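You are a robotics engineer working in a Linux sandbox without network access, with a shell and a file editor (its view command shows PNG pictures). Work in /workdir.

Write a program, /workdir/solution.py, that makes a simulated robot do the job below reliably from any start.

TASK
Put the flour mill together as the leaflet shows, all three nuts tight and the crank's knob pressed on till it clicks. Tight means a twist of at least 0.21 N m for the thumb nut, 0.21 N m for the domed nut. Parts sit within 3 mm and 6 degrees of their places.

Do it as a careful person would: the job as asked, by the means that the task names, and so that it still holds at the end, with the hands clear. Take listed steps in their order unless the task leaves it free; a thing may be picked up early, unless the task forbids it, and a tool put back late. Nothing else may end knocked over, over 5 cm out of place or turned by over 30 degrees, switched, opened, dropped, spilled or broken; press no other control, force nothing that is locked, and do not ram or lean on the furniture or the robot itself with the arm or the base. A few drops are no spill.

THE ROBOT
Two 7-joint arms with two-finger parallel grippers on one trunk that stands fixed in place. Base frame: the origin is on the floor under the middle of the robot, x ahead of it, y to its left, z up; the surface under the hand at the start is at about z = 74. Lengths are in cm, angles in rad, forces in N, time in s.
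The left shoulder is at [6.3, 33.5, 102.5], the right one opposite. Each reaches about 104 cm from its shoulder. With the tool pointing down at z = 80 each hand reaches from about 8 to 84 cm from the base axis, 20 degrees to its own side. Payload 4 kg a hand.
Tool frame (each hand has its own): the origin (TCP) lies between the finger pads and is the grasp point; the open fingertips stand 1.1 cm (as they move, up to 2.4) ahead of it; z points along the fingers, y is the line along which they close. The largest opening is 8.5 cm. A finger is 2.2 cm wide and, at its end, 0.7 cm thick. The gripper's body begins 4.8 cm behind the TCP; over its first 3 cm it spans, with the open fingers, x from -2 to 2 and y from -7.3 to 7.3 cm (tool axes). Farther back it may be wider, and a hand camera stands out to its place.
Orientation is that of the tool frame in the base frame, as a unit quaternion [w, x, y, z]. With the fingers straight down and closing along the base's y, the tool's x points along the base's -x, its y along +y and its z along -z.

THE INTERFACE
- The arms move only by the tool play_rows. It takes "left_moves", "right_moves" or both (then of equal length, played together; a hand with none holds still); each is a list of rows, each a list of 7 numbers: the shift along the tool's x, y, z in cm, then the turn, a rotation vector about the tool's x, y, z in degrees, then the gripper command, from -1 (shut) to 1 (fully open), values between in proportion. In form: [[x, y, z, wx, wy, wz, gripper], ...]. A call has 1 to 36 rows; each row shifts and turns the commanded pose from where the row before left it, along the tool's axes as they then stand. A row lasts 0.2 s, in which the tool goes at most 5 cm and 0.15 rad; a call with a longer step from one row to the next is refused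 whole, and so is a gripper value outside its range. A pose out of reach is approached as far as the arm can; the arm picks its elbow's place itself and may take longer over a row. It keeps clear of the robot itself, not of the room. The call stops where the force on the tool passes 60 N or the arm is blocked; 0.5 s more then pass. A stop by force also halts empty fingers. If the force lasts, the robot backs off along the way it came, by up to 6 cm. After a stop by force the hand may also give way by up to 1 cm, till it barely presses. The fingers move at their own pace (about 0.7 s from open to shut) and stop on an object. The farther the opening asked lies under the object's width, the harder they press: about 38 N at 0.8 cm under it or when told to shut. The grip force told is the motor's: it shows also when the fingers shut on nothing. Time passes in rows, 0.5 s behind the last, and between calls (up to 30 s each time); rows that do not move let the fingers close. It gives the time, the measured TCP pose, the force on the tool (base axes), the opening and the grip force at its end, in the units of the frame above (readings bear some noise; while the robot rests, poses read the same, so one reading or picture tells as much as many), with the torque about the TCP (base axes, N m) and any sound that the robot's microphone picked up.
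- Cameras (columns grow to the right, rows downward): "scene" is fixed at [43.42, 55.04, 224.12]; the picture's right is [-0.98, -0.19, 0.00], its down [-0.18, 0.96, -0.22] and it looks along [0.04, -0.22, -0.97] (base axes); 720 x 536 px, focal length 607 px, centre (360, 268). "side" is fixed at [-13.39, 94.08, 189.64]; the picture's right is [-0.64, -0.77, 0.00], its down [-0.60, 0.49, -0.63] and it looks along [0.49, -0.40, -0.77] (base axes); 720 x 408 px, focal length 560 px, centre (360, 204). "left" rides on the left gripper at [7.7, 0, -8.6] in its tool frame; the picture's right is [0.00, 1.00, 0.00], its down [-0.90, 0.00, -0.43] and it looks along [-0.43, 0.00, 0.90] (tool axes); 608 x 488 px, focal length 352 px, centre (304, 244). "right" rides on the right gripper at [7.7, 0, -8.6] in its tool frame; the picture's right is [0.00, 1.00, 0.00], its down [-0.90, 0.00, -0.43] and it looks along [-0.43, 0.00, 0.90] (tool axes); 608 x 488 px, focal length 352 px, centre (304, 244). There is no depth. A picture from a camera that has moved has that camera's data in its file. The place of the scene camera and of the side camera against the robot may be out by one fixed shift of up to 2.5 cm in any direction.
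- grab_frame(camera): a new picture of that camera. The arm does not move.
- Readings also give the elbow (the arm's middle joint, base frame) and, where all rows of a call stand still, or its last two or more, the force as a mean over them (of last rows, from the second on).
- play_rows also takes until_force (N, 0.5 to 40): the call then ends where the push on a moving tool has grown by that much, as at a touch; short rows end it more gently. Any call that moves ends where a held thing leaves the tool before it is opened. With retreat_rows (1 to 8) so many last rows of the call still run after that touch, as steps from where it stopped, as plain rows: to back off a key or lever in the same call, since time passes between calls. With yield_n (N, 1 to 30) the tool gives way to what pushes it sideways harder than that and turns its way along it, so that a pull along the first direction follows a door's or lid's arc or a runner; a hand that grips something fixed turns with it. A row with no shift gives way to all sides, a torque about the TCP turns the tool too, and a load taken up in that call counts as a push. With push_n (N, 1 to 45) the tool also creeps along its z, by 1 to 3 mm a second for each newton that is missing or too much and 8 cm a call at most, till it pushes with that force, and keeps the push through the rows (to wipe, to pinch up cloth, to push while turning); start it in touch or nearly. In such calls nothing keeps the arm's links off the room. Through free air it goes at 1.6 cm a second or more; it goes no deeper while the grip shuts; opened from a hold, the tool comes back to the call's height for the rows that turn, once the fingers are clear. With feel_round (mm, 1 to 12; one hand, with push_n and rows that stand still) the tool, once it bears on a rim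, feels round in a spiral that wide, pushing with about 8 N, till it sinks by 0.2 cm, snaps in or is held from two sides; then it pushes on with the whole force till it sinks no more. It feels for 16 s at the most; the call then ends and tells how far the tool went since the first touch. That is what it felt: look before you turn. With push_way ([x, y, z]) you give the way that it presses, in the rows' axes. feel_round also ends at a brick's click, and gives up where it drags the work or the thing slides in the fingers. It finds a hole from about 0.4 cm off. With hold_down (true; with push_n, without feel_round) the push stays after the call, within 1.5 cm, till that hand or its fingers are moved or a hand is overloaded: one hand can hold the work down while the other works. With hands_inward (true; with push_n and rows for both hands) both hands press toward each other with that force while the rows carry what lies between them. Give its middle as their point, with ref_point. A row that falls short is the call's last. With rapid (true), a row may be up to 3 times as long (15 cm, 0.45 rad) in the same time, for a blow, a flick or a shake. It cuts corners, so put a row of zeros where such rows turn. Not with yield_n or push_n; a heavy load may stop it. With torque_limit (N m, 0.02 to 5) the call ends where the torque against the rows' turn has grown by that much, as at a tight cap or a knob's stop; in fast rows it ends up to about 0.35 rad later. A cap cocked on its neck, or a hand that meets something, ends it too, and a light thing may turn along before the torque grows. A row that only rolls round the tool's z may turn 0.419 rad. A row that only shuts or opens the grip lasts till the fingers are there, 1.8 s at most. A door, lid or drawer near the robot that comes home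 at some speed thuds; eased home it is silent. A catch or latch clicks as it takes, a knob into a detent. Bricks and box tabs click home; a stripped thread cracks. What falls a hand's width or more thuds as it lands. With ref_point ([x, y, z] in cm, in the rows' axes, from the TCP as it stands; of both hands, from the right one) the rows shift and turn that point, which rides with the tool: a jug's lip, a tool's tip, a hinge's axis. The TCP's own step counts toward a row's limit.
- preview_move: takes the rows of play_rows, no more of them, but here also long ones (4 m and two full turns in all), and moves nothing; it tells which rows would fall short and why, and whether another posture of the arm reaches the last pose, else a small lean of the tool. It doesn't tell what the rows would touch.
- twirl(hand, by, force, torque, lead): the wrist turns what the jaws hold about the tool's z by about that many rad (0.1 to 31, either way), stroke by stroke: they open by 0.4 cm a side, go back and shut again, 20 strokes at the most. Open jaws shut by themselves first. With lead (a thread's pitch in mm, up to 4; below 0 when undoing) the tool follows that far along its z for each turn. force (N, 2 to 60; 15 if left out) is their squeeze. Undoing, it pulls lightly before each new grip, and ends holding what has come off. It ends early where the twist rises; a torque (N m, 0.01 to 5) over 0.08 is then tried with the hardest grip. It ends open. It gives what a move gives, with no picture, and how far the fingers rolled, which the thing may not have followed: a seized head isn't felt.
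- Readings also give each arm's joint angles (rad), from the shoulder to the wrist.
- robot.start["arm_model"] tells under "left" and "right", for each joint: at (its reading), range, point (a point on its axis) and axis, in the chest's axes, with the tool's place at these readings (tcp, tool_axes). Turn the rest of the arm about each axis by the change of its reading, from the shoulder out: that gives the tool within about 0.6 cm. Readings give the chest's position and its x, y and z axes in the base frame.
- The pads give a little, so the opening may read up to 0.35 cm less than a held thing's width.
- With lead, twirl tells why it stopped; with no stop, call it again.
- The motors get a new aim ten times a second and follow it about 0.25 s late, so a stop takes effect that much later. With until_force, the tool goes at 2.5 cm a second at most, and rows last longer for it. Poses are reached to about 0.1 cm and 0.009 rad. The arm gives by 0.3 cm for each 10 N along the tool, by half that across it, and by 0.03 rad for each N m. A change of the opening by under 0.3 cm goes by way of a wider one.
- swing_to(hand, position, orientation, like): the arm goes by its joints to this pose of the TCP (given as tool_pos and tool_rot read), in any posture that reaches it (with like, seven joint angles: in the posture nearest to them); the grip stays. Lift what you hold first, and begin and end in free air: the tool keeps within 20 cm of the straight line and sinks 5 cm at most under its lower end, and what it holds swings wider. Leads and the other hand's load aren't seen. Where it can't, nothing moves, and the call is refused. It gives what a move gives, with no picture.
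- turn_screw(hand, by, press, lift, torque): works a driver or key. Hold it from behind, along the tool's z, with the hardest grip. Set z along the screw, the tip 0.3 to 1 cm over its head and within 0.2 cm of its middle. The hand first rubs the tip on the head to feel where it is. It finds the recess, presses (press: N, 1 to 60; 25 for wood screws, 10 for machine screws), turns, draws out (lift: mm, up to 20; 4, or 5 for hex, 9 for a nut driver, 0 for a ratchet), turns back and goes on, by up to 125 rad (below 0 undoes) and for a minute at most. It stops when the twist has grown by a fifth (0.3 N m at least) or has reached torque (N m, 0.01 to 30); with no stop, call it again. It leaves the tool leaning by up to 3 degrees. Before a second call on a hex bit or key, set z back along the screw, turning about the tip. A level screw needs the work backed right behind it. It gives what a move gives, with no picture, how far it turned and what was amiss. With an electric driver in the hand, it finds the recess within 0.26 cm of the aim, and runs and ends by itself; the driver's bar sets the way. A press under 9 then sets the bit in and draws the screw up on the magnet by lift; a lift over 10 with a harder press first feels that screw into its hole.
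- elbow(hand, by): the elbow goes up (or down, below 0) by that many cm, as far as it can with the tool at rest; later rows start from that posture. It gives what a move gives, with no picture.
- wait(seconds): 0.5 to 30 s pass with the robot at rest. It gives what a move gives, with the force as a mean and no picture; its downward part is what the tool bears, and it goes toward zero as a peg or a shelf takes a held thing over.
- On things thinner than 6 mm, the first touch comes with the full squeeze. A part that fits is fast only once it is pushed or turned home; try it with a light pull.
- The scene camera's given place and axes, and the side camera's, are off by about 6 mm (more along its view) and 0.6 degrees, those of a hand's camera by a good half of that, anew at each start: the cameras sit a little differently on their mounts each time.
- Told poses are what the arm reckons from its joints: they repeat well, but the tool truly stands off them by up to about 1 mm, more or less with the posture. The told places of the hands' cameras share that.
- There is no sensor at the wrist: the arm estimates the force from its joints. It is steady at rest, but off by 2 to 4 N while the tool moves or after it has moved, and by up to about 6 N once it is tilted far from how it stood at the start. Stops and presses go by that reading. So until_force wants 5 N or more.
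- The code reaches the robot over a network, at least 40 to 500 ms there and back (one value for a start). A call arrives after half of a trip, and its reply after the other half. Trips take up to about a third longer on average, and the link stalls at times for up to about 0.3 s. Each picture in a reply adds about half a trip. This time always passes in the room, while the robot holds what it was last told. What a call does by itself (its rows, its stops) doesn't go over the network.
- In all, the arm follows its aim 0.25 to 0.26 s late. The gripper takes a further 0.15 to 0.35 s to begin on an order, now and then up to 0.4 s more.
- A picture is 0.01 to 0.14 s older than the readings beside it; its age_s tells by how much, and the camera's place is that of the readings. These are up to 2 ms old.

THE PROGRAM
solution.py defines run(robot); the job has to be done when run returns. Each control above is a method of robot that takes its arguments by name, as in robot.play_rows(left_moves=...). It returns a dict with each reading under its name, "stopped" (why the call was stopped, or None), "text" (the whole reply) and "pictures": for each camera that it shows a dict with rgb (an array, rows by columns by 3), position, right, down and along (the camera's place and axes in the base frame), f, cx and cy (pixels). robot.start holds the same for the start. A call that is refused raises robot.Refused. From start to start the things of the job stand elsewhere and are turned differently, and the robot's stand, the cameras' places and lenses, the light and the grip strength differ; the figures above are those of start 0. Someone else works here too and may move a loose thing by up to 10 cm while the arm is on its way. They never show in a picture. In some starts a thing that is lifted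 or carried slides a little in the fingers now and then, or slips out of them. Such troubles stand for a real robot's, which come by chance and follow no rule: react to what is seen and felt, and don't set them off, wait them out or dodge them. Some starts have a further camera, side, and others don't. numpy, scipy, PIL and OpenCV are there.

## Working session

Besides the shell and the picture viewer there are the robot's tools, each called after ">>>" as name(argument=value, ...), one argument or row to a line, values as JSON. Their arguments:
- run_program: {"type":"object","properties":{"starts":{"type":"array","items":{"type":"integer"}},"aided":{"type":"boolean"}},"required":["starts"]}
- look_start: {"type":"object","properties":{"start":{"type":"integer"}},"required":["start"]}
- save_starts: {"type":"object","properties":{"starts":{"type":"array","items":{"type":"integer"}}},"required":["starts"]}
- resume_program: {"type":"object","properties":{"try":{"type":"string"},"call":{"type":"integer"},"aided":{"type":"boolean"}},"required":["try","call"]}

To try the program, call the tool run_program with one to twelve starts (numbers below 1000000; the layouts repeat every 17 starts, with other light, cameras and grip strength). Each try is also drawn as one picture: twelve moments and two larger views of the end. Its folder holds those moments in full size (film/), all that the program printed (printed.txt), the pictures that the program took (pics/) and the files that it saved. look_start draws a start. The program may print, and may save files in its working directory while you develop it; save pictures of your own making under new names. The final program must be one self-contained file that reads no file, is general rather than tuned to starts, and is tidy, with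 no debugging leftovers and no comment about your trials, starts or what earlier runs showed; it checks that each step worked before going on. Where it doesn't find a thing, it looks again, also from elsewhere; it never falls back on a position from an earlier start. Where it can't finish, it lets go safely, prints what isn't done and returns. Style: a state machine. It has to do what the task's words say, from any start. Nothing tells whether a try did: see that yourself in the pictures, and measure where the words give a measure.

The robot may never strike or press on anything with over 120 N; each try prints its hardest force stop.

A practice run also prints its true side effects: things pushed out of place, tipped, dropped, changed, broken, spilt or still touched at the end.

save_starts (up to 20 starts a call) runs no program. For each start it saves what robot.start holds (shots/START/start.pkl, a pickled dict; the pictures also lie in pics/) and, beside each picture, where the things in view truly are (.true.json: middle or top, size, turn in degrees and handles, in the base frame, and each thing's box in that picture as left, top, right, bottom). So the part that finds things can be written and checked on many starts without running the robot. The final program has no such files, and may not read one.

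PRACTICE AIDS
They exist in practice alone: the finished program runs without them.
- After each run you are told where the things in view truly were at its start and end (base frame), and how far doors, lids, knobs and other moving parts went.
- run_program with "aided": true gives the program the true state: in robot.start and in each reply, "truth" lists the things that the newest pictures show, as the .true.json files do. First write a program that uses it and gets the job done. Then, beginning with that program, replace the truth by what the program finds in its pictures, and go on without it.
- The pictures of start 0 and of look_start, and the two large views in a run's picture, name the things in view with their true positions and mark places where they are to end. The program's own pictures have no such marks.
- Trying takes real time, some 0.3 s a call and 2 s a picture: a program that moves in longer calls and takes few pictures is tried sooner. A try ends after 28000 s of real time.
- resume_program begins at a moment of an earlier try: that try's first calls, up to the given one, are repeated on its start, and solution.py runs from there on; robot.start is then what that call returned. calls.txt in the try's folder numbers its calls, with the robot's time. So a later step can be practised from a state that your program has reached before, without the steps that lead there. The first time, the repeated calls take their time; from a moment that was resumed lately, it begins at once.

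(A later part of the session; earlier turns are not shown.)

View /workdir/v/scene0.png

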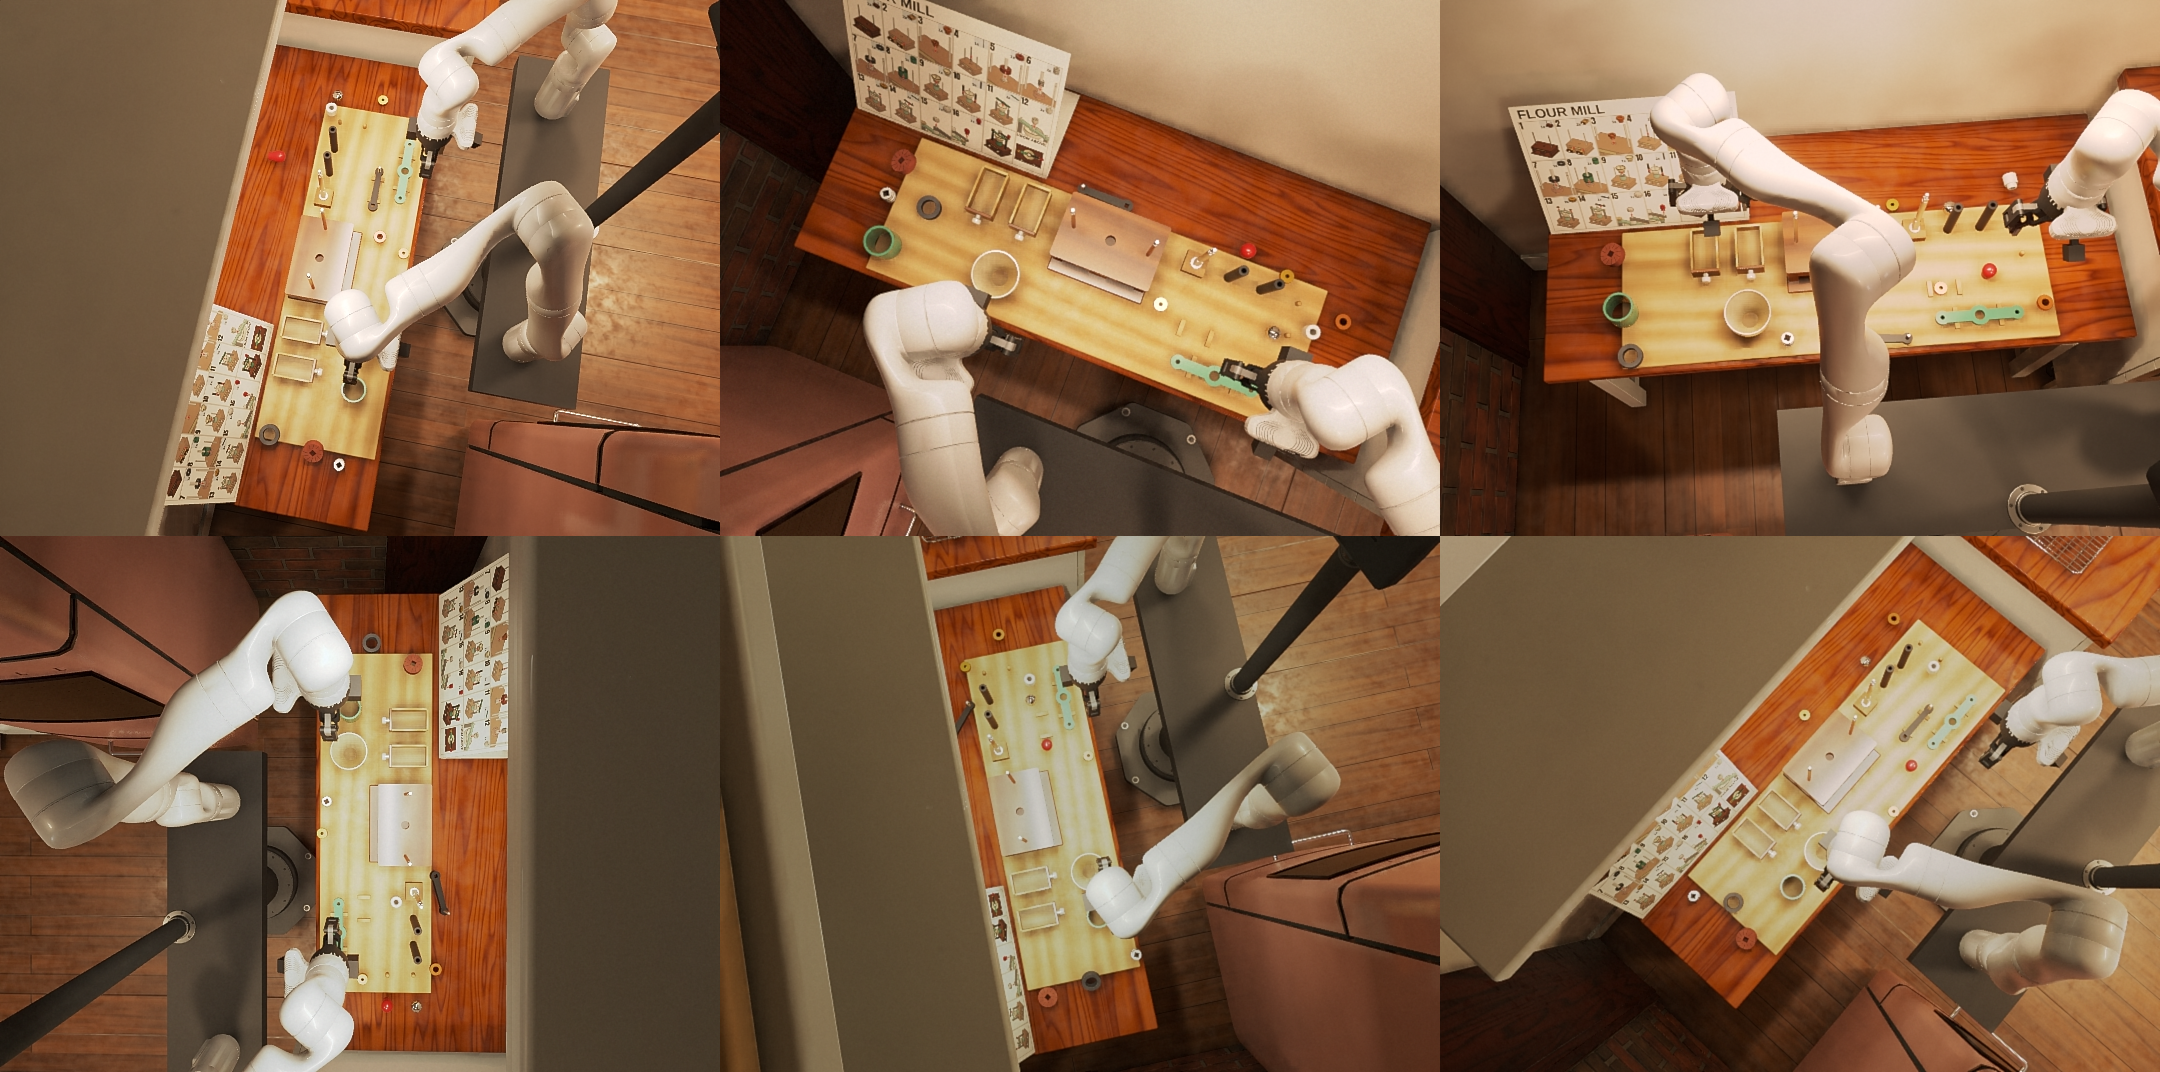

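```bash
cd /workdir; cat > tools/truth_all.py <<'E'
import json,glob,pickle,collections
import numpy as np
A=collections.defaultdict(list)
for s in range(17):
    T={}
    for f in glob.glob(f'shots/{s}/pics/*.true.json'):
        j=json.load(open(f))
        for t in j['things']:
            k=(t['name'],tuple(t.get('centre',t.get('top',[]))))
            T[k]=t
    d=pickle.load(open(f'shots/{s}/start.pkl','rb'))
    sp=[t for t in T.values() if t['name']=='spindle'][0]
    o=np.array(sp['centre'][:2]+[0])
    print('==',s,d['left_tool_pos'],d['right_tool_pos'],len(d['pictures']),o,sp['yaw'],len(T),[ (c,p['f'],p['rgb'].shape[:2]) for c,p in d['pictures'].items()][:2])
    for k in sorted(T):
        t=T[k]; c=np.array(t['centre'])-o
        A[t['name']].append(f"{s}:({c[0]:.1f},{c[1]:.1f},{c[2]:.1f}) y{t['yaw']:.0f}"+(f" TILT{t['tilt']}" if t['tilt'] else ''))
for n,v in A.items(): print(n,'; '.join(v)); print()
E
python3 tools/truth_all.py
```

```text
== 0 [45.12, 44.18, 105.46] [37.59, 0.17, 102.54] 4 [61.   5.3  0. ] -90.0 16 [('scene', 607.0, (536, 720)), ('right', 352.2, (488, 608))]
== 1 [29.5, 45.62, 107.61] [37.44, 3.5, 104.05] 4 [56.  15.3  0. ] -90.0 16 [('scene', 615.0, (536, 720)), ('right', 352.2, (488, 608))]
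== 2 [47.38, 53.27, 104.55] [37.6, 0.63, 109.13] 4 [51.  15.3  0. ] -90.0 16 [('scene', 736.3, (536, 720)), ('right', 352.2, (488, 608))]
== 3 [38.14, 50.77, 113.08] [37.5, 3.05, 100.06] 4 [56.  10.3  0. ] -90.0 16 [('scene', 460.4, (536, 720)), ('right', 352.2, (488, 608))]
== 4 [41.99, 45.57, 109.7] [37.52, 2.57, 106.86] 4 [61.   5.3  0. ] -90.0 16 [('scene', 592.2, (536, 720)), ('right', 352.2, (488, 608))]
== 5 [45.5, 40.98, 109.54] [37.42, 3.77, 110.18] 4 [66.   5.3  0. ] -90.0 16 [('scene', 609.8, (536, 720)), ('right', 352.2, (488, 608))]
== 6 [39.99, 43.46, 113.0] [37.67, 0.6, 107.93] 4 [61.   5.3  0. ] -90.0 16 [('scene', 627.5, (536, 720)), ('right', 352.2, (488, 608))]
== 7 [47.11, 48.16, 108.67] [37.63, 0.63, 111.23] 4 [61.   5.3  0. ] -90.0 16 [('scene', 607.1, (536, 720)), ('right', 352.2, (488, 608))]
== 8 [45.95, 59.59, 103.92] [37.46, 3.65, 109.34] 4 [51.  15.3  0. ] -90.0 16 [('scene', 553.1, (536, 720)), ('right', 352.2, (488, 608))]
== 9 [45.0, 50.54, 106.16] [51.08, -47.95, 102.63] 4 [71.   5.3  0. ] -90.0 16 [('scene', 562.9, (536, 720)), ('right', 352.2, (488, 608))]
== 10 [47.79, 51.14, 108.5] [37.56, 1.66, 104.77] 4 [51.  15.3  0. ] -90.0 16 [('scene', 597.7, (536, 720)), ('right', 352.2, (488, 608))]
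== 11 [42.58, 46.02, 111.27] [37.46, 3.5, 100.08] 4 [56.  15.3  0. ] -90.0 16 [('scene', 736.3, (536, 720)), ('right', 352.2, (488, 608))]
== 12 [47.61, 57.64, 102.51] [37.54, 0.51, 108.15] 4 [61.  15.3  0. ] -90.0 16 [('scene', 631.7, (536, 720)), ('right', 352.2, (488, 608))]
== 13 [47.53, 57.3, 102.46] [37.46, 3.83, 107.22] 4 [56.  10.3  0. ] -90.0 16 [('scene', 450.6, (536, 720)), ('right', 352.2, (488, 608))]
== 14 [46.99, 57.66, 105.44] [37.41, 4.45, 107.41] 4 [56.   5.3  0. ] -90.0 16 [('scene', 458.3, (536, 720)), ('right', 352.2, (488, 608))]
== 15 [44.99, 60.3, 105.1] [52.01, -44.93, 107.37] 4 [61.   5.3  0. ] -90.0 16 [('scene', 540.7, (536, 720)), ('right', 352.2, (488, 608))]
== 16 [45.04, 55.74, 107.66] [37.63, 1.52, 104.46] 4 [61.  10.3  0. ] -90.0 16 [('scene', 453.9, (536, 720)), ('right', 352.2, (488, 608))]
black pillar 0:(0.0,-14.1,81.1) y-90; 0:(0.0,-7.3,81.1) y-90; 1:(0.0,-14.1,81.1) y-90; 1:(0.0,-7.3,81.1) y-90; 2:(0.0,-14.1,81.1) y-90; 2:(0.0,-7.3,81.1) y-90; 3:(0.0,-14.1,81.1) y-90; 3:(0.0,-7.3,81.1) y-90; 4:(0.0,-14.1,81.1) y-90; 4:(0.0,-7.3,81.1) y-90; 5:(0.0,-14.1,81.1) y-90; 5:(0.0,-7.3,81.1) y-90; 6:(0.0,-14.1,81.1) y-90; 6:(0.0,-7.3,81.1) y-90; 7:(0.0,-14.1,81.1) y-90; 7:(0.0,-7.3,81.1) y-90; 8:(0.0,-14.1,81.1) y-90; 8:(0.0,-7.3,81.1) y-90; 9:(0.0,-14.1,81.1) y-90; 9:(0.0,-7.3,81.1) y-90; 10:(0.0,-14.1,81.1) y-90; 10:(0.0,-7.3,81.1) y-90; 11:(0.0,-14.1,81.1) y-90; 11:(0.0,-7.3,81.1) y-90; 12:(0.0,-14.1,81.1) y-90; 12:(0.0,-7.3,81.1) y-90; 13:(0.0,-14.1,81.1) y-90; 13:(0.0,-7.3,81.1) y-90; 14:(0.0,-14.1,81.1) y-90; 14:(0.0,-7.3,81.1) y-90; 15:(0.0,-14.1,81.1) y-90; 15:(0.0,-7.3,81.1) y-90; 16:(0.0,-14.1,81.1) y-90; 16:(0.0,-7.3,81.1) y-90

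bridge bar 0:(-19.3,-10.8,76.5) y-90; 1:(-19.3,-10.8,76.5) y-90; 2:(-19.3,-10.8,76.5) y-90; 3:(-19.3,-10.8,76.5) y-90; 4:(-19.3,-10.8,76.5) y-90; 5:(-19.3,-10.8,76.5) y-90; 6:(-19.3,-10.8,76.5) y-90; 7:(-19.3,-10.8,76.5) y-90; 8:(-19.3,-10.8,76.5) y-90; 9:(-19.3,-10.8,76.5) y-90; 10:(-19.3,-10.8,76.5) y-90; 11:(-19.3,-10.8,76.5) y-90; 12:(-19.3,-10.8,76.5) y-90; 13:(-19.3,-10.8,76.5) y-90; 14:(-19.3,-10.8,76.5) y-90; 15:(-19.3,-10.8,76.5) y-90; 16:(-19.3,-10.8,76.5) y-90

bronze bearing 0:(-16.0,7.9,76.4) y59; 1:(-0.3,-31.0,75.2) y177; 2:(-17.9,-24.1,76.4) y-64; 3:(5.7,-20.1,75.2) y98; 4:(-5.8,-31.3,75.2) y36; 5:(9.3,-22.1,75.2) y52; 6:(-17.7,-23.8,76.4) y-5; 7:(-8.7,-14.1,76.4) y135; 8:(-8.1,-29.9,75.2) y-176; 9:(-13.1,-14.1,76.4) y-6; 10:(-5.0,-3.5,76.4) y-26; 11:(-17.2,-25.2,76.4) y-112; 12:(-5.7,-19.3,76.4) y79; 13:(-1.6,-30.4,75.2) y-11; 14:(8.5,9.3,75.2) y163; 15:(7.9,-19.4,75.2) y165; 16:(3.9,-22.6,76.4) y8

crank 0:(-12.8,-4.7,77.8) y-90; 1:(6.4,21.5,75.8) y89; 2:(-22.4,9.0,77.0) y-95; 3:(7.0,-0.7,76.4) y-75 TILT16; 4:(8.6,-10.4,76.4) y-133 TILT9; 5:(-12.8,-4.7,77.8) y-90; 6:(-12.8,-4.7,77.8) y-90; 7:(9.5,-2.2,75.8) y-43; 8:(-9.9,-3.5,77.0) y24; 9:(4.5,-4.4,77.0) y92; 10:(-23.5,20.3,77.0) y81; 11:(-12.8,-4.7,77.8) y-90; 12:(3.9,4.2,77.0) y3; 13:(8.0,-2.0,75.1) y89 TILT90; 14:(-12.8,-4.7,77.8) y-90; 15:(-12.8,-4.7,77.8) y-90; 16:(-12.8,-4.7,77.8) y-90

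feed worm 0:(-16.3,63.6,75.5) y130; 1:(-9.0,62.6,75.5) y125; 2:(-21.3,27.9,76.7) y156; 3:(-22.3,22.9,76.7) y-147; 4:(-23.8,57.7,76.7) y-23; 5:(0.0,63.7,75.5) y-145; 6:(-23.9,52.8,76.7) y-104; 7:(-22.4,48.9,76.7) y-58; 8:(2.0,52.1,76.7) y5; 9:(-9.9,63.2,75.5) y102; 10:(-15.6,58.5,76.7) y115; 11:(-21.2,45.5,76.7) y-5; 12:(-21.2,58.7,76.7) y-62; 13:(-22.9,43.7,76.7) y46; 14:(-22.2,54.5,76.7) y94; 15:(-22.4,42.3,76.7) y93; 16:(-22.1,50.5,76.7) y162

flour drawer 0:(-2.4,34.4,76.9) y-90; 0:(-2.4,43.6,76.9) y-90; 1:(-2.4,34.4,76.9) y-90; 1:(-2.4,43.6,76.9) y-90; 2:(-2.4,34.4,76.9) y-90; 2:(-2.4,43.6,76.9) y-90; 3:(-2.4,34.4,76.9) y-90; 3:(-2.4,43.6,76.9) y-90; 4:(-2.4,34.4,76.9) y-90; 4:(-2.4,43.6,76.9) y-90; 5:(-2.4,34.4,76.9) y-90; 5:(-2.4,43.6,76.9) y-90; 6:(-2.4,34.4,76.9) y-90; 6:(-2.4,43.6,76.9) y-90; 7:(-2.4,34.4,76.9) y-90; 7:(-2.4,43.6,76.9) y-90; 8:(-2.4,34.4,76.9) y-90; 8:(-2.4,43.6,76.9) y-90; 9:(-2.4,34.4,76.9) y-90; 9:(-2.4,43.6,76.9) y-90; 10:(-2.4,34.4,76.9) y-90; 10:(-2.4,43.6,76.9) y-90; 11:(-2.4,43.6,76.9) y-90; 11:(9.6,20.8,75.7) y-3; 12:(-2.4,34.4,76.9) y-90; 12:(-2.4,43.6,76.9) y-90; 13:(-2.4,34.4,76.9) y-90; 13:(-2.4,43.6,76.9) y-90; 14:(-14.4,63.3,76.5) y-96 TILT14; 14:(-2.4,34.4,76.9) y-90; 15:(-2.4,34.4,76.9) y-90; 15:(-2.4,43.6,76.9) y-90; 16:(-2.4,43.6,76.9) y-90; 16:(8.3,21.2,75.7) y179

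hopper 0:(-16.5,35.2,78.7) y-90; 1:(-16.5,35.2,78.7) y-90; 2:(-16.5,35.2,78.7) y-90; 3:(-16.5,35.2,78.7) y-90; 4:(-16.5,35.2,78.7) y-90; 5:(-16.5,35.2,78.7) y-90; 6:(-16.5,35.2,78.7) y-90; 7:(-16.5,35.2,78.7) y-90; 8:(-10.8,64.1,77.7) y122 TILT6; 9:(-16.5,35.2,78.7) y-90; 10:(-16.5,35.2,78.7) y-90; 11:(-16.5,35.2,78.7) y-90; 12:(-16.5,35.2,78.7) y-90; 13:(-16.5,35.2,78.7) y-90; 14:(-16.5,35.2,78.7) y-90; 15:(-16.5,35.2,78.7) y-90; 16:(-16.5,35.2,78.7) y-90

lower millstone 0:(-9.7,61.7,75.9) y48 TILT29; 1:(-1.6,62.3,75.7) y62 TILT22; 2:(-0.3,62.9,75.6) y146 TILT18; 3:(-0.4,58.0,76.1) y-113; 4:(0.0,63.6,74.9) y-142; 5:(-16.3,62.7,75.6) y15 TILT19; 6:(-9.1,62.1,75.8) y27 TILT24; 7:(-3.6,63.4,75.5) y-148 TILT16; 8:(0.1,62.9,75.6) y164 TILT18; 9:(0.0,53.7,76.1) y-90; 10:(-1.3,58.8,76.1) y-122; 11:(-5.1,63.6,74.9) y132; 12:(0.0,53.7,76.1) y-90; 13:(-17.9,59.1,76.1) y-75; 14:(0.5,62.1,75.8) y113 TILT24; 15:(-6.1,62.2,75.8) y131 TILT23; 16:(-14.6,59.0,76.1) y71

spindle 0:(0.0,0.0,84.8) y-90; 1:(0.0,0.0,84.8) y-90; 2:(0.0,0.0,84.8) y-90; 3:(0.0,0.0,84.8) y-90; 4:(0.0,0.0,84.8) y-90; 5:(0.0,0.0,84.8) y-90; 6:(0.0,0.0,84.8) y-90; 7:(0.0,0.0,84.8) y-90; 8:(0.0,0.0,84.8) y-90; 9:(0.0,0.0,84.8) y-90; 10:(0.0,0.0,84.8) y-90; 11:(0.0,0.0,84.8) y-90; 12:(0.0,0.0,84.8) y-90; 13:(0.0,0.0,84.8) y-90; 14:(0.0,0.0,84.8) y-90; 15:(0.0,0.0,84.8) y-90; 16:(0.0,0.0,84.8) y-90

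stone case 0:(-16.5,46.2,77.9) y-90; 1:(-18.5,58.8,77.9) y-14; 2:(-13.1,60.6,77.9) y153; 3:(-16.5,46.2,77.9) y-90; 4:(-16.5,46.2,77.9) y-90; 5:(-16.5,46.2,77.9) y-90; 6:(-16.5,46.2,77.9) y-90; 7:(-16.5,46.2,77.9) y-90; 8:(-16.5,46.2,77.9) y-90; 9:(-16.5,46.2,77.9) y-90; 10:(-16.5,46.2,77.9) y-90; 11:(-17.1,62.9,77.5) y-162 TILT18; 12:(-8.8,63.4,77.4) y-26 TILT16; 13:(-16.5,46.2,77.9) y-90; 14:(-16.5,46.2,77.9) y-90; 15:(-17.6,62.4,77.7) y169 TILT22; 16:(-16.5,46.2,77.9) y-90

thumb nut 0:(-22.6,10.8,75.9) y0; 0:(-10.1,-30.5,74.7) y114; 1:(-10.0,3.6,75.9) y-161; 1:(4.2,-17.8,75.9) y75; 2:(-13.0,-3.9,75.9) y-147; 2:(6.5,3.6,74.7) y170; 3:(-23.6,14.7,75.9) y125; 3:(-13.1,-22.8,75.9) y-114; 4:(-22.5,5.8,75.9) y110; 4:(4.5,-24.3,75.9) y-32; 5:(-22.9,16.1,75.9) y167; 5:(9.8,12.0,74.7) y110; 6:(6.4,20.6,74.7) y0; 6:(9.0,10.9,74.7) y-9; 7:(-10.3,-4.4,75.9) y149; 7:(-5.8,-29.3,74.7) y-129; 8:(-4.5,-24.0,75.9) y117; 8:(8.4,16.8,74.7) y-148; 9:(-11.8,3.0,75.9) y79; 9:(8.5,16.2,74.7) y-174; 10:(-1.1,-28.7,74.7) y-102; 10:(6.3,-5.3,75.3) y97 TILT90; 11:(1.9,-30.2,74.7) y115; 11:(9.4,-23.7,74.7) y137; 12:(-17.6,3.3,75.9) y143; 12:(-15.1,-24.7,75.9) y-171; 13:(-16.8,3.1,75.9) y38; 13:(9.1,10.7,74.7) y-104; 14:(-5.6,-11.8,75.9) y-1; 14:(-4.9,-16.5,75.9) y65; 15:(-6.8,-14.6,75.9) y-93; 15:(8.8,-9.4,74.7) y21; 16:(-18.9,2.2,75.9) y128; 16:(9.9,-14.3,74.7) y167

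upper millstone 0:(1.1,59.9,76.0) y32; 1:(-8.5,53.7,76.0) y-90; 2:(-22.1,59.2,76.0) y108; 3:(-11.0,63.8,74.8) y159; 4:(-11.4,61.9,75.7) y79 TILT26; 5:(-8.2,58.5,76.0) y36; 6:(-8.5,53.7,76.0) y-90; 7:(-19.7,63.0,75.5) y40 TILT17; 8:(-8.5,53.7,76.0) y-90; 9:(-21.0,63.6,75.4) y32 TILT15; 10:(-8.9,63.8,74.8) y-100; 11:(-8.5,53.7,76.0) y-90; 12:(-8.5,53.7,76.0) y-90; 13:(-10.4,62.7,75.5) y107 TILT19; 14:(-8.5,53.7,76.0) y-90; 15:(-8.5,53.7,76.0) y-90; 16:(-6.0,63.3,75.4) y-134 TILT16

white bush 0:(2.7,-24.3,76.7) y-157; 1:(-4.6,-25.5,76.7) y-52; 2:(9.8,-22.3,75.3) y95 TILT90; 3:(-4.6,-2.5,76.7) y2; 4:(-11.5,-17.0,76.7) y-109; 5:(-6.7,-18.3,76.7) y-113; 6:(-17.6,1.3,76.7) y-10; 7:(7.3,-9.8,75.3) y90 TILT90; 8:(3.2,-31.1,75.3) y-168 TILT90; 9:(-19.5,7.4,76.7) y-155; 10:(-12.3,-24.5,76.7) y-33; 11:(-1.2,-24.3,76.7) y54; 12:(-8.9,2.6,76.7) y53; 13:(-11.7,-5.0,76.7) y-67; 14:(7.7,-8.1,75.5) y60; 15:(9.9,-0.5,75.3) y91 TILT90; 16:(-8.0,-13.6,76.7) y19
```

```bash
cd /workdir; cat > tools/geo.py <<'E'
import numpy as np, pickle
def ray(p,u,v):
    d=np.array(p['along'])+(u-p['cx'])/p['f']*np.array(p['right'])+(v-p['cy'])/p['f']*np.array(p['down'])
    return np.array(p['position'],float),d/np.linalg.norm(d)
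def onz(p,u,v,z):
    o,d=ray(p,u,v); return o+d*(z-o[2])/d[2]
def tri(obs):
    A=np.zeros((3,3));b=np.zeros(3)
    for p,u,v in obs:
        o,d=ray(p,u,v);M=np.eye(3)-np.outer(d,d);A+=M;b+=M@o
    return np.linalg.solve(A,b)
def proj(p,X):
    d=np.asarray(X,float)-np.array(p['position']); z=d@np.array(p['along'])
    return np.stack([p['cx']+p['f']*(d@np.array(p['right']))/z,p['cy']+p['f']*(d@np.array(p['down']))/z],-1)
E
python3 -c "
import sys; sys.path.insert(0,'tools')
from geo import *
P=pickle.load(open('shots/0/start.pkl','rb'))['pictures']
print(tri([(P['scene'],273,325),(P['left'],268,315)]))
print(tri([(P['scene'],214,305),(P['side'],283,93)]))
print(tri([(P['scene'],165,505),(P['side'],123,172)]))
print(tri([(P['scene'],236,503),(P['side'],188,280)]))
for uv in [(532,65)]: print(onz(P['left'],*uv,75.2))
for uv in [(92,148),(178,363)]: print(onz(P['right'],*uv,75.2))
for uv in [(92,133),(178,455)]: print(onz(P['right'],*uv,74))
for uv in [(279,46),(416,68),(368,530),(236,508)]: print(onz(P['scene'],*uv,74))
"
```

```text
[68.51294074 39.25234018 72.87186251]
[ 76.06472042  41.96295196 105.22453005]
[ 76.34376485  80.67013668 104.76499833]
[67.38862434 81.27266461 74.59080886]
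[36.57300493 66.7520891  75.2       ]
[ 36.4194406  -20.96356353  75.2       ]
[ 64.76574042 -16.74017477  75.2       ]
[ 35.14327142 -21.2855563   74.        ]
[ 85.72727394 -20.36033857  74.        ]
[ 83.54738489 -36.50806054  74.        ]
[ 45.15536349 -36.88942779  74.        ]
[36.45166794 81.9172321  74.        ]
[67.50168738 82.92526887 74.        ]
```

```bash
cd /workdir; mkdir -p exp; cat > exp/base.py <<'E'
import numpy as np, pickle
from scipy.spatial.transform import Rotation as Rot
from PIL import Image
def q2R(q): return Rot.from_quat([q[1],q[2],q[3],q[0]]).as_matrix()
def R2q(R):
    q=Rot.from_matrix(R).as_quat(); return [float(q[3]),float(q[0]),float(q[1]),float(q[2])]
DOWN=np.diag([-1.,1,-1])
def rz(a): return Rot.from_euler('z',a,degrees=True).as_matrix()
def ry(a): return Rot.from_euler('y',a,degrees=True).as_matrix()
def rx(a): return Rot.from_euler('x',a,degrees=True).as_matrix()
CAM=np.array([7.7,0,-8.6])
class B:
    def __init__(s,robot):
        s.r=robot; s.last=robot.start; s.g={h:min(1,s.last[h+'_gripper_width']/4.25-1) if s.last[h+'_grip_force']<1 else -1 for h in('left','right')}; s.n=0; s.pics={}
    def pose(s,h): return np.array(s.last[h+'_tool_pos'],float),q2R(s.last[h+'_tool_rot'])
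    def rows(s,p0,R0,p,R,g,step=3.0,astep=0.14):
        rv=Rot.from_matrix(R0.T@R).as_rotvec()
        n=max(1,int(np.ceil(max(np.linalg.norm(p-p0)/step,np.linalg.norm(rv)/astep))))
        out=[];Rc=R0
        for i in range(n):
            out.append([*map(float,Rc.T@(p-p0)/n),*map(float,np.degrees(rv/n)),g]); Rc=Rc@Rot.from_rotvec(rv/n).as_matrix()
        return out
    def go(s,h,p=None,R=None,w=None,step=3.0,verbose=False,**kw):
        p0,R0=s.pose(h)
        p=p0 if p is None else np.array(p,float); R=R0 if R is None else R
        if w is not None: s.g[h]=float(np.clip(w/4.25-1,-1,1))
        rows=s.rows(p0,R0,p,R,s.g[h],step)
        for i in range(0,len(rows),36):
            s.last=s.r.play_rows(**{h+'_moves':rows[i:i+36]},**kw)
            if s.last['stopped']: break
        p1,R1=s.pose(h)
        print(h,'go',np.round(p,2),'err',np.round(p1-p,2),np.round(np.degrees(Rot.from_matrix(R1@R.T).as_rotvec()),2),'F',s.last[h+'_ft_force'],'w',s.last[h+'_gripper_width'],s.last[h+'_grip_force'],s.last['stopped'],'t',s.last['time_s'])
        if verbose: print(s.last['text'],list(s.last.keys()),list(s.last['pictures']))
        return s.last
    def cam(s,h,c,R,**kw): return s.go(h,np.array(c,float)-R@CAM,R,**kw)
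    def snap(s,cam,name):
        r=s.r.grab_frame(camera=cam); p=r['pictures'][cam]; p=dict(p); p['truth']=r.get('truth')
        p['read']={k:v for k,v in s.last.items() if k not in('pictures','text','truth')}
        Image.fromarray(p['rgb']).save(name+'.png'); pickle.dump(p,open(name+'.pkl','wb')); return r
E
cat > exp/e1.py <<'E'
def run(robot):
    b=B(robot)
    print(robot.start.get('truth'))
    R=ry(-40)@DOWN
    b.cam('left',[42,60,108],R,verbose=True); r=b.snap('left','leaf_all'); print(r['text'],list(r.keys()))
    for j,(z,x,pitch) in enumerate([(106,56,-40),(98,54,-38),(92,53,-25)]):
        for i,y in enumerate([72,60,48] if j%2==0 else [48,60,72]):
            b.cam('left',[x,y,z],ry(pitch)@DOWN); b.snap('left',f'leaf_{j}_{y}')
    b.cam('left',[42,50,112],DOWN)
E
cat exp/base.py exp/e1.py > solution.py
```

```text
(no output)
```

>>> run_program(
  starts=[0],
  aided=true,
)

```text
start 0: the program ran to its end; ended at 24 s after 21 calls; force stops 0; side effects: none; picture: runs/002_start0/film.png
truly, at the start (base frame, cm): flour drawer middle [58.6, 39.7, 76.9], turned -90.0 degrees; flour drawer middle [58.6, 48.9, 76.9], turned -90.0 degrees; bronze bearing middle [45.0, 13.2, 76.4], turned 59.0 degrees; spindle middle [61.0, 5.3, 84.8], turned -90.0 degrees; lower millstone middle [51.3, 67.0, 75.9], turned 48.0 degrees; feed worm middle [44.7, 68.9, 75.5], turned 130.0 degrees; upper millstone middle [62.1, 65.2, 76.0], turned 32.0 degrees; stone case middle [44.5, 51.5, 77.9], turned -90.0 degrees; hopper middle [44.5, 40.5, 78.7], turned -90.0 degrees; black pillar middle [61.0, -2.0, 81.1], turned -90.0 degrees; black pillar middle [61.0, -8.8, 81.1], turned -90.0 degrees; bridge bar middle [41.7, -5.5, 76.5], turned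 -90.0 degrees; white bush middle [63.7, -19.0, 76.7], turned -157.0 degrees; crank middle [48.2, 0.6, 77.8], turned -90.0 degrees; thumb nut middle [50.9, -25.2, 74.7], turned 114.0 degrees; thumb nut middle [38.4, 16.1, 75.9], turned 0.0 degrees
truly, at the end (base frame, cm): flour drawer middle [58.6, 39.7, 76.9], turned -90.0 degrees; flour drawer middle [58.6, 48.9, 76.9], turned -90.0 degrees; bronze bearing middle [45.0, 13.2, 76.4], turned 59.0 degrees; spindle middle [61.0, 5.3, 84.8], turned -90.0 degrees; lower millstone middle [51.3, 67.0, 75.9], turned 48.0 degrees; feed worm middle [44.7, 68.9, 75.5], turned 130.0 degrees; upper millstone middle [62.1, 65.2, 76.0], turned 32.0 degrees; stone case middle [44.5, 51.5, 77.9], turned -90.0 degrees; hopper middle [44.5, 40.5, 78.7], turned -90.0 degrees; black pillar middle [61.0, -2.0, 81.1], turned -90.0 degrees; black pillar middle [61.0, -8.8, 81.1], turned -90.0 degrees; bridge bar middle [41.7, -5.5, 76.5], turned -90.0 degrees; white bush middle [63.7, -19.0, 76.7], turned -157.0 degrees; crank middle [48.2, 0.6, 77.8], turned -90.0 degrees; thumb nut middle [50.9, -25.2, 74.7], turned 114.0 degrees; thumb nut middle [38.4, 16.1, 75.9], turned 0.0 degrees
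  106.36] err [ 0.    0.02 -0.01] [-0.11  0.23 -0.04] F [-0.5, -1.5, 0.6] w 8.51 0.1 None t 1.9
time_s: 1.9
left_tool_pos: [53.43, 60.02, 106.35]
left_tool_rot: [0.34, 0.0, 0.94, -0.001]
left_ft_force: [-0.5, -1.5, 0.6]
left_moment: [0.05, 0.01, 0.2]
left_gripper_width: 8.51
left_grip_force: 0.1
left_joint angles: [-0.049, 0.326, 0.965, 1.784, -1.047, 0.981, -1.669]
left_elbow: [19.89, 34.51, 142.2]
right_tool_pos: [37.6, 0.18, 102.55]
right_tool_rot: [0.0, 0.0, 1.0, 0.0]
right_ft_force: [-2.8, -2.8, 2.1]
right_moment: [0.41, -0.39, -0.01]
right_gripper_width: 8.51
right_grip_force: 0.0
right_joint angles: [0.799, 0.375, -0.01, 1.456, 0.003, 1.309, 2.332]
right_elbow: [17.21, -22.3, 141.6]
left joints allow a turn about the tool's z of: [4.887, -1.396]
chest position: [-0.01, 0.0, 102.48]
chest axes: [[1.0, 0.0001, 0.0], [-0.0001, 1.0, 0.0], [0.0, 0.0, 1.0]] ['stopped', 'text', 'time_s', 'left_tool_pos', 'left_tool_rot', 'left_ft_force', 'left_moment', 'left_gripper_width', 'left_grip_force', 'left_joint angles', 'left_elbow', 'right_tool_pos', 'right_tool_rot', 'right_ft_force', 'right_moment', 'right_gripper_width', 'right_grip_force', 'right_joint angles', 'right_elbow', "left joints allow a turn about the tool's z of", 'chest position', 'chest axes', 'truth', 'pictures'] []
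taken ['stopped', 'text', 'taken', 'truth', 'pictures']
left go [ 67.43  72.   104.36] err [0.01 0.   0.07] [-0.11  0.12 -0.04] F [-0.1, -0.9, 1.3] w 8.51 0.1 None t 4.3
left go [ 67.43  60.   104.36] err [-0.03 -0.01 -0.04] [-0.04 -0.24  0.11] F [0.4, -1.0, 0.4] w 8.51 0.1 None t 6.4
left go [ 67.43  48.   104.36] err [ 0.01  0.01 -0.04] [ 0.29 -0.24 -0.14] F [0.4, -1.8, 1.3] w 8.51 0.1 None t 8.9
left go [65.36 48.   95.96] err [ 0.01  0.04 -0.05] [-0.11 -0.07  0.33] F [-1.0, -1.2, 1.4] w 8.51 0.0 None t 10.5
left go [65.36 60.   95.96] err [0.01 0.04 0.05] [ 0.18  0.19 -0.18] F [-1.5, 0.2, -0.1] w 8.51 0.0 None t 12.4
left go [65.36 72.   95.96] err [ 0.14 -0.19  0.1 ] [ 0.22  0.19 -0.29] F [-1.6, -0.1, 0.8] w 8.51 0.2 None t 15.0
left go [63.61 72.   87.46] err [-0.08  0.08 -0.15] [-0.07 -0.07  0.34] F [-0.2, -1.0, 0.7] w 8.51 0.1 None t 17.3
left go [63.61 60.   87.46] err [-0.09 -0.03  0.16] [-0.11 -0.29 -0.02] F [-0.6, 0.4, 0.3] w 8.51 0.1 None t 19.2
left go [63.61 48.   87.46] err [-0.    0.04 -0.08] [0.22 0.18 0.05] F [-1.0, -1.0, -0.3] w 8.51 0.0 None t 21.0
left go [ 49.7  50.  103.4] err [ 0.05  0.05 -0.03] [-0.46 -0.11  0.11] F [0.5, -0.1, -0.1] w 8.51 0.1 None t 23.6
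```

```bash
cd /workdir; ls runs/002_start0 runs/002_start0/*/ | head -80; head -c 600 runs/002_start0/calls.txt; python3 -c "
from PIL import Image
import glob
d='runs/002_start0/'
f=glob.glob(d+'**/leaf_all.png',recursive=True)[0]; d=f[:-12]
for j in range(3):
    W=Image.new('RGB',(608*3,488))
    for i,y in enumerate([72,60,48]):
        W.paste(Image.open(d+f'leaf_{j}_{y}.png').rotate(180),(608*i,0))
    W.save(f'v/leaf{j}.png')
Image.open(f).rotate(180).resize((1216,976),Image.LANCZOS).save('v/a.png')
"
```

```text
runs/002_start0:
calls.txt
film
film.png
leaf_0_48.pkl
leaf_0_48.png
leaf_0_60.pkl
leaf_0_60.png
leaf_0_72.pkl
leaf_0_72.png
leaf_1_48.pkl
leaf_1_48.png
leaf_1_60.pkl
leaf_1_60.png
leaf_1_72.pkl
leaf_1_72.png
leaf_2_48.pkl
leaf_2_48.png
leaf_2_60.pkl
leaf_2_60.png
leaf_2_72.pkl
leaf_2_72.png
leaf_all.pkl
leaf_all.png
pics
printed.txt
solution.py

runs/002_start0/film/:
00_0s.png
01_0s.png
02_6s.png
03_6s.png
04_6s.png
05_12s.png
06_12s.png
07_19s.png
08_19s.png
09_19s.png
10_24s.png
11_24s.png

runs/002_start0/pics/:
000_left.json
000_left.png
000_right.json
000_right.png
000_scene.json
000_scene.png
000_side.json
000_side.png
002_left.json
002_left.png
004_left.json
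004_left.png
007_left.json
007_left.png
009_left.json
009_left.png
011_left.json
011_left.png
014_left.json
014_left.png
016_left.json
016_left.png
018_left.json
018_left.png
021_left.json
021_left.png
023_left.json
023_left.png
1 1.9 s play_rows
2 2.0 s grab_frame
3 4.3 s play_rows
4 4.4 s grab_frame
5 6.4 s play_rows
6 6.5 s grab_frame
7 8.9 s play_rows
8 9.1 s grab_frame
9 10.5 s play_rows
10 10.6 s grab_frame
11 12.4 s play_rows
12 12.6 s grab_frame
13 15.0 s play_rows
14 15.1 s grab_frame
15 17.3 s play_rows
16 17.4 s grab_frame
17 19.2 s play_rows
18 19.4 s grab_frame
19 21.0 s play_rows
20 21.1 s grab_frame
21 23.6 s play_rows
```

View /workdir/v/a.png

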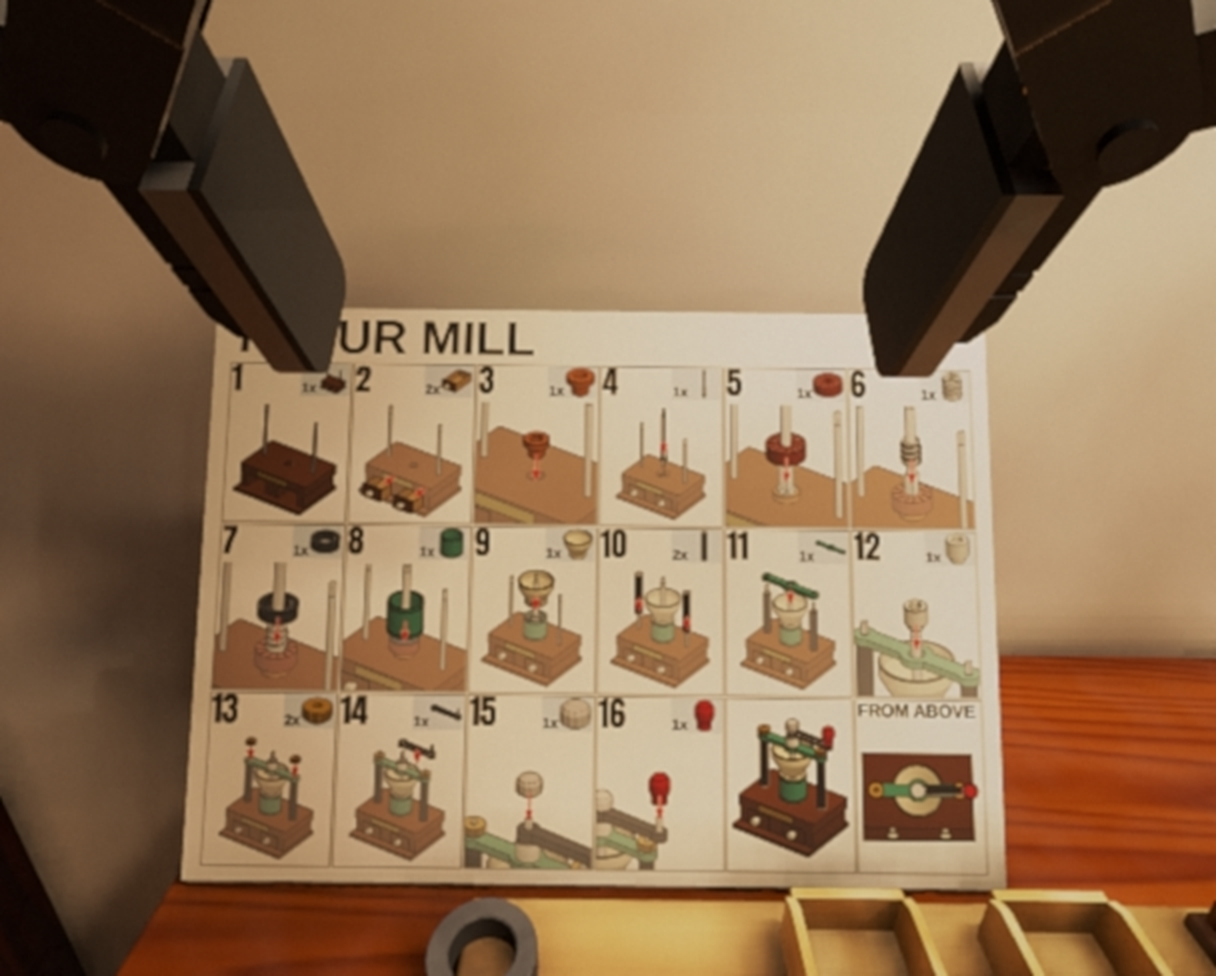

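```bash
cd /workdir; python3 -c "
from PIL import Image
d='runs/002_start0/'
W=Image.new('RGB',(2000,1300))
for j in (1,2):
  for i,y in enumerate([72,48]):
    W.paste(Image.open(d+f'leaf_{j}_{y}.png').rotate(180).crop((0,93,608,488)).resize((1000,650),Image.LANCZOS),(1000*i,650*(j-1)))
W.save('v/a.png')
"
```

```text
(no output)
```

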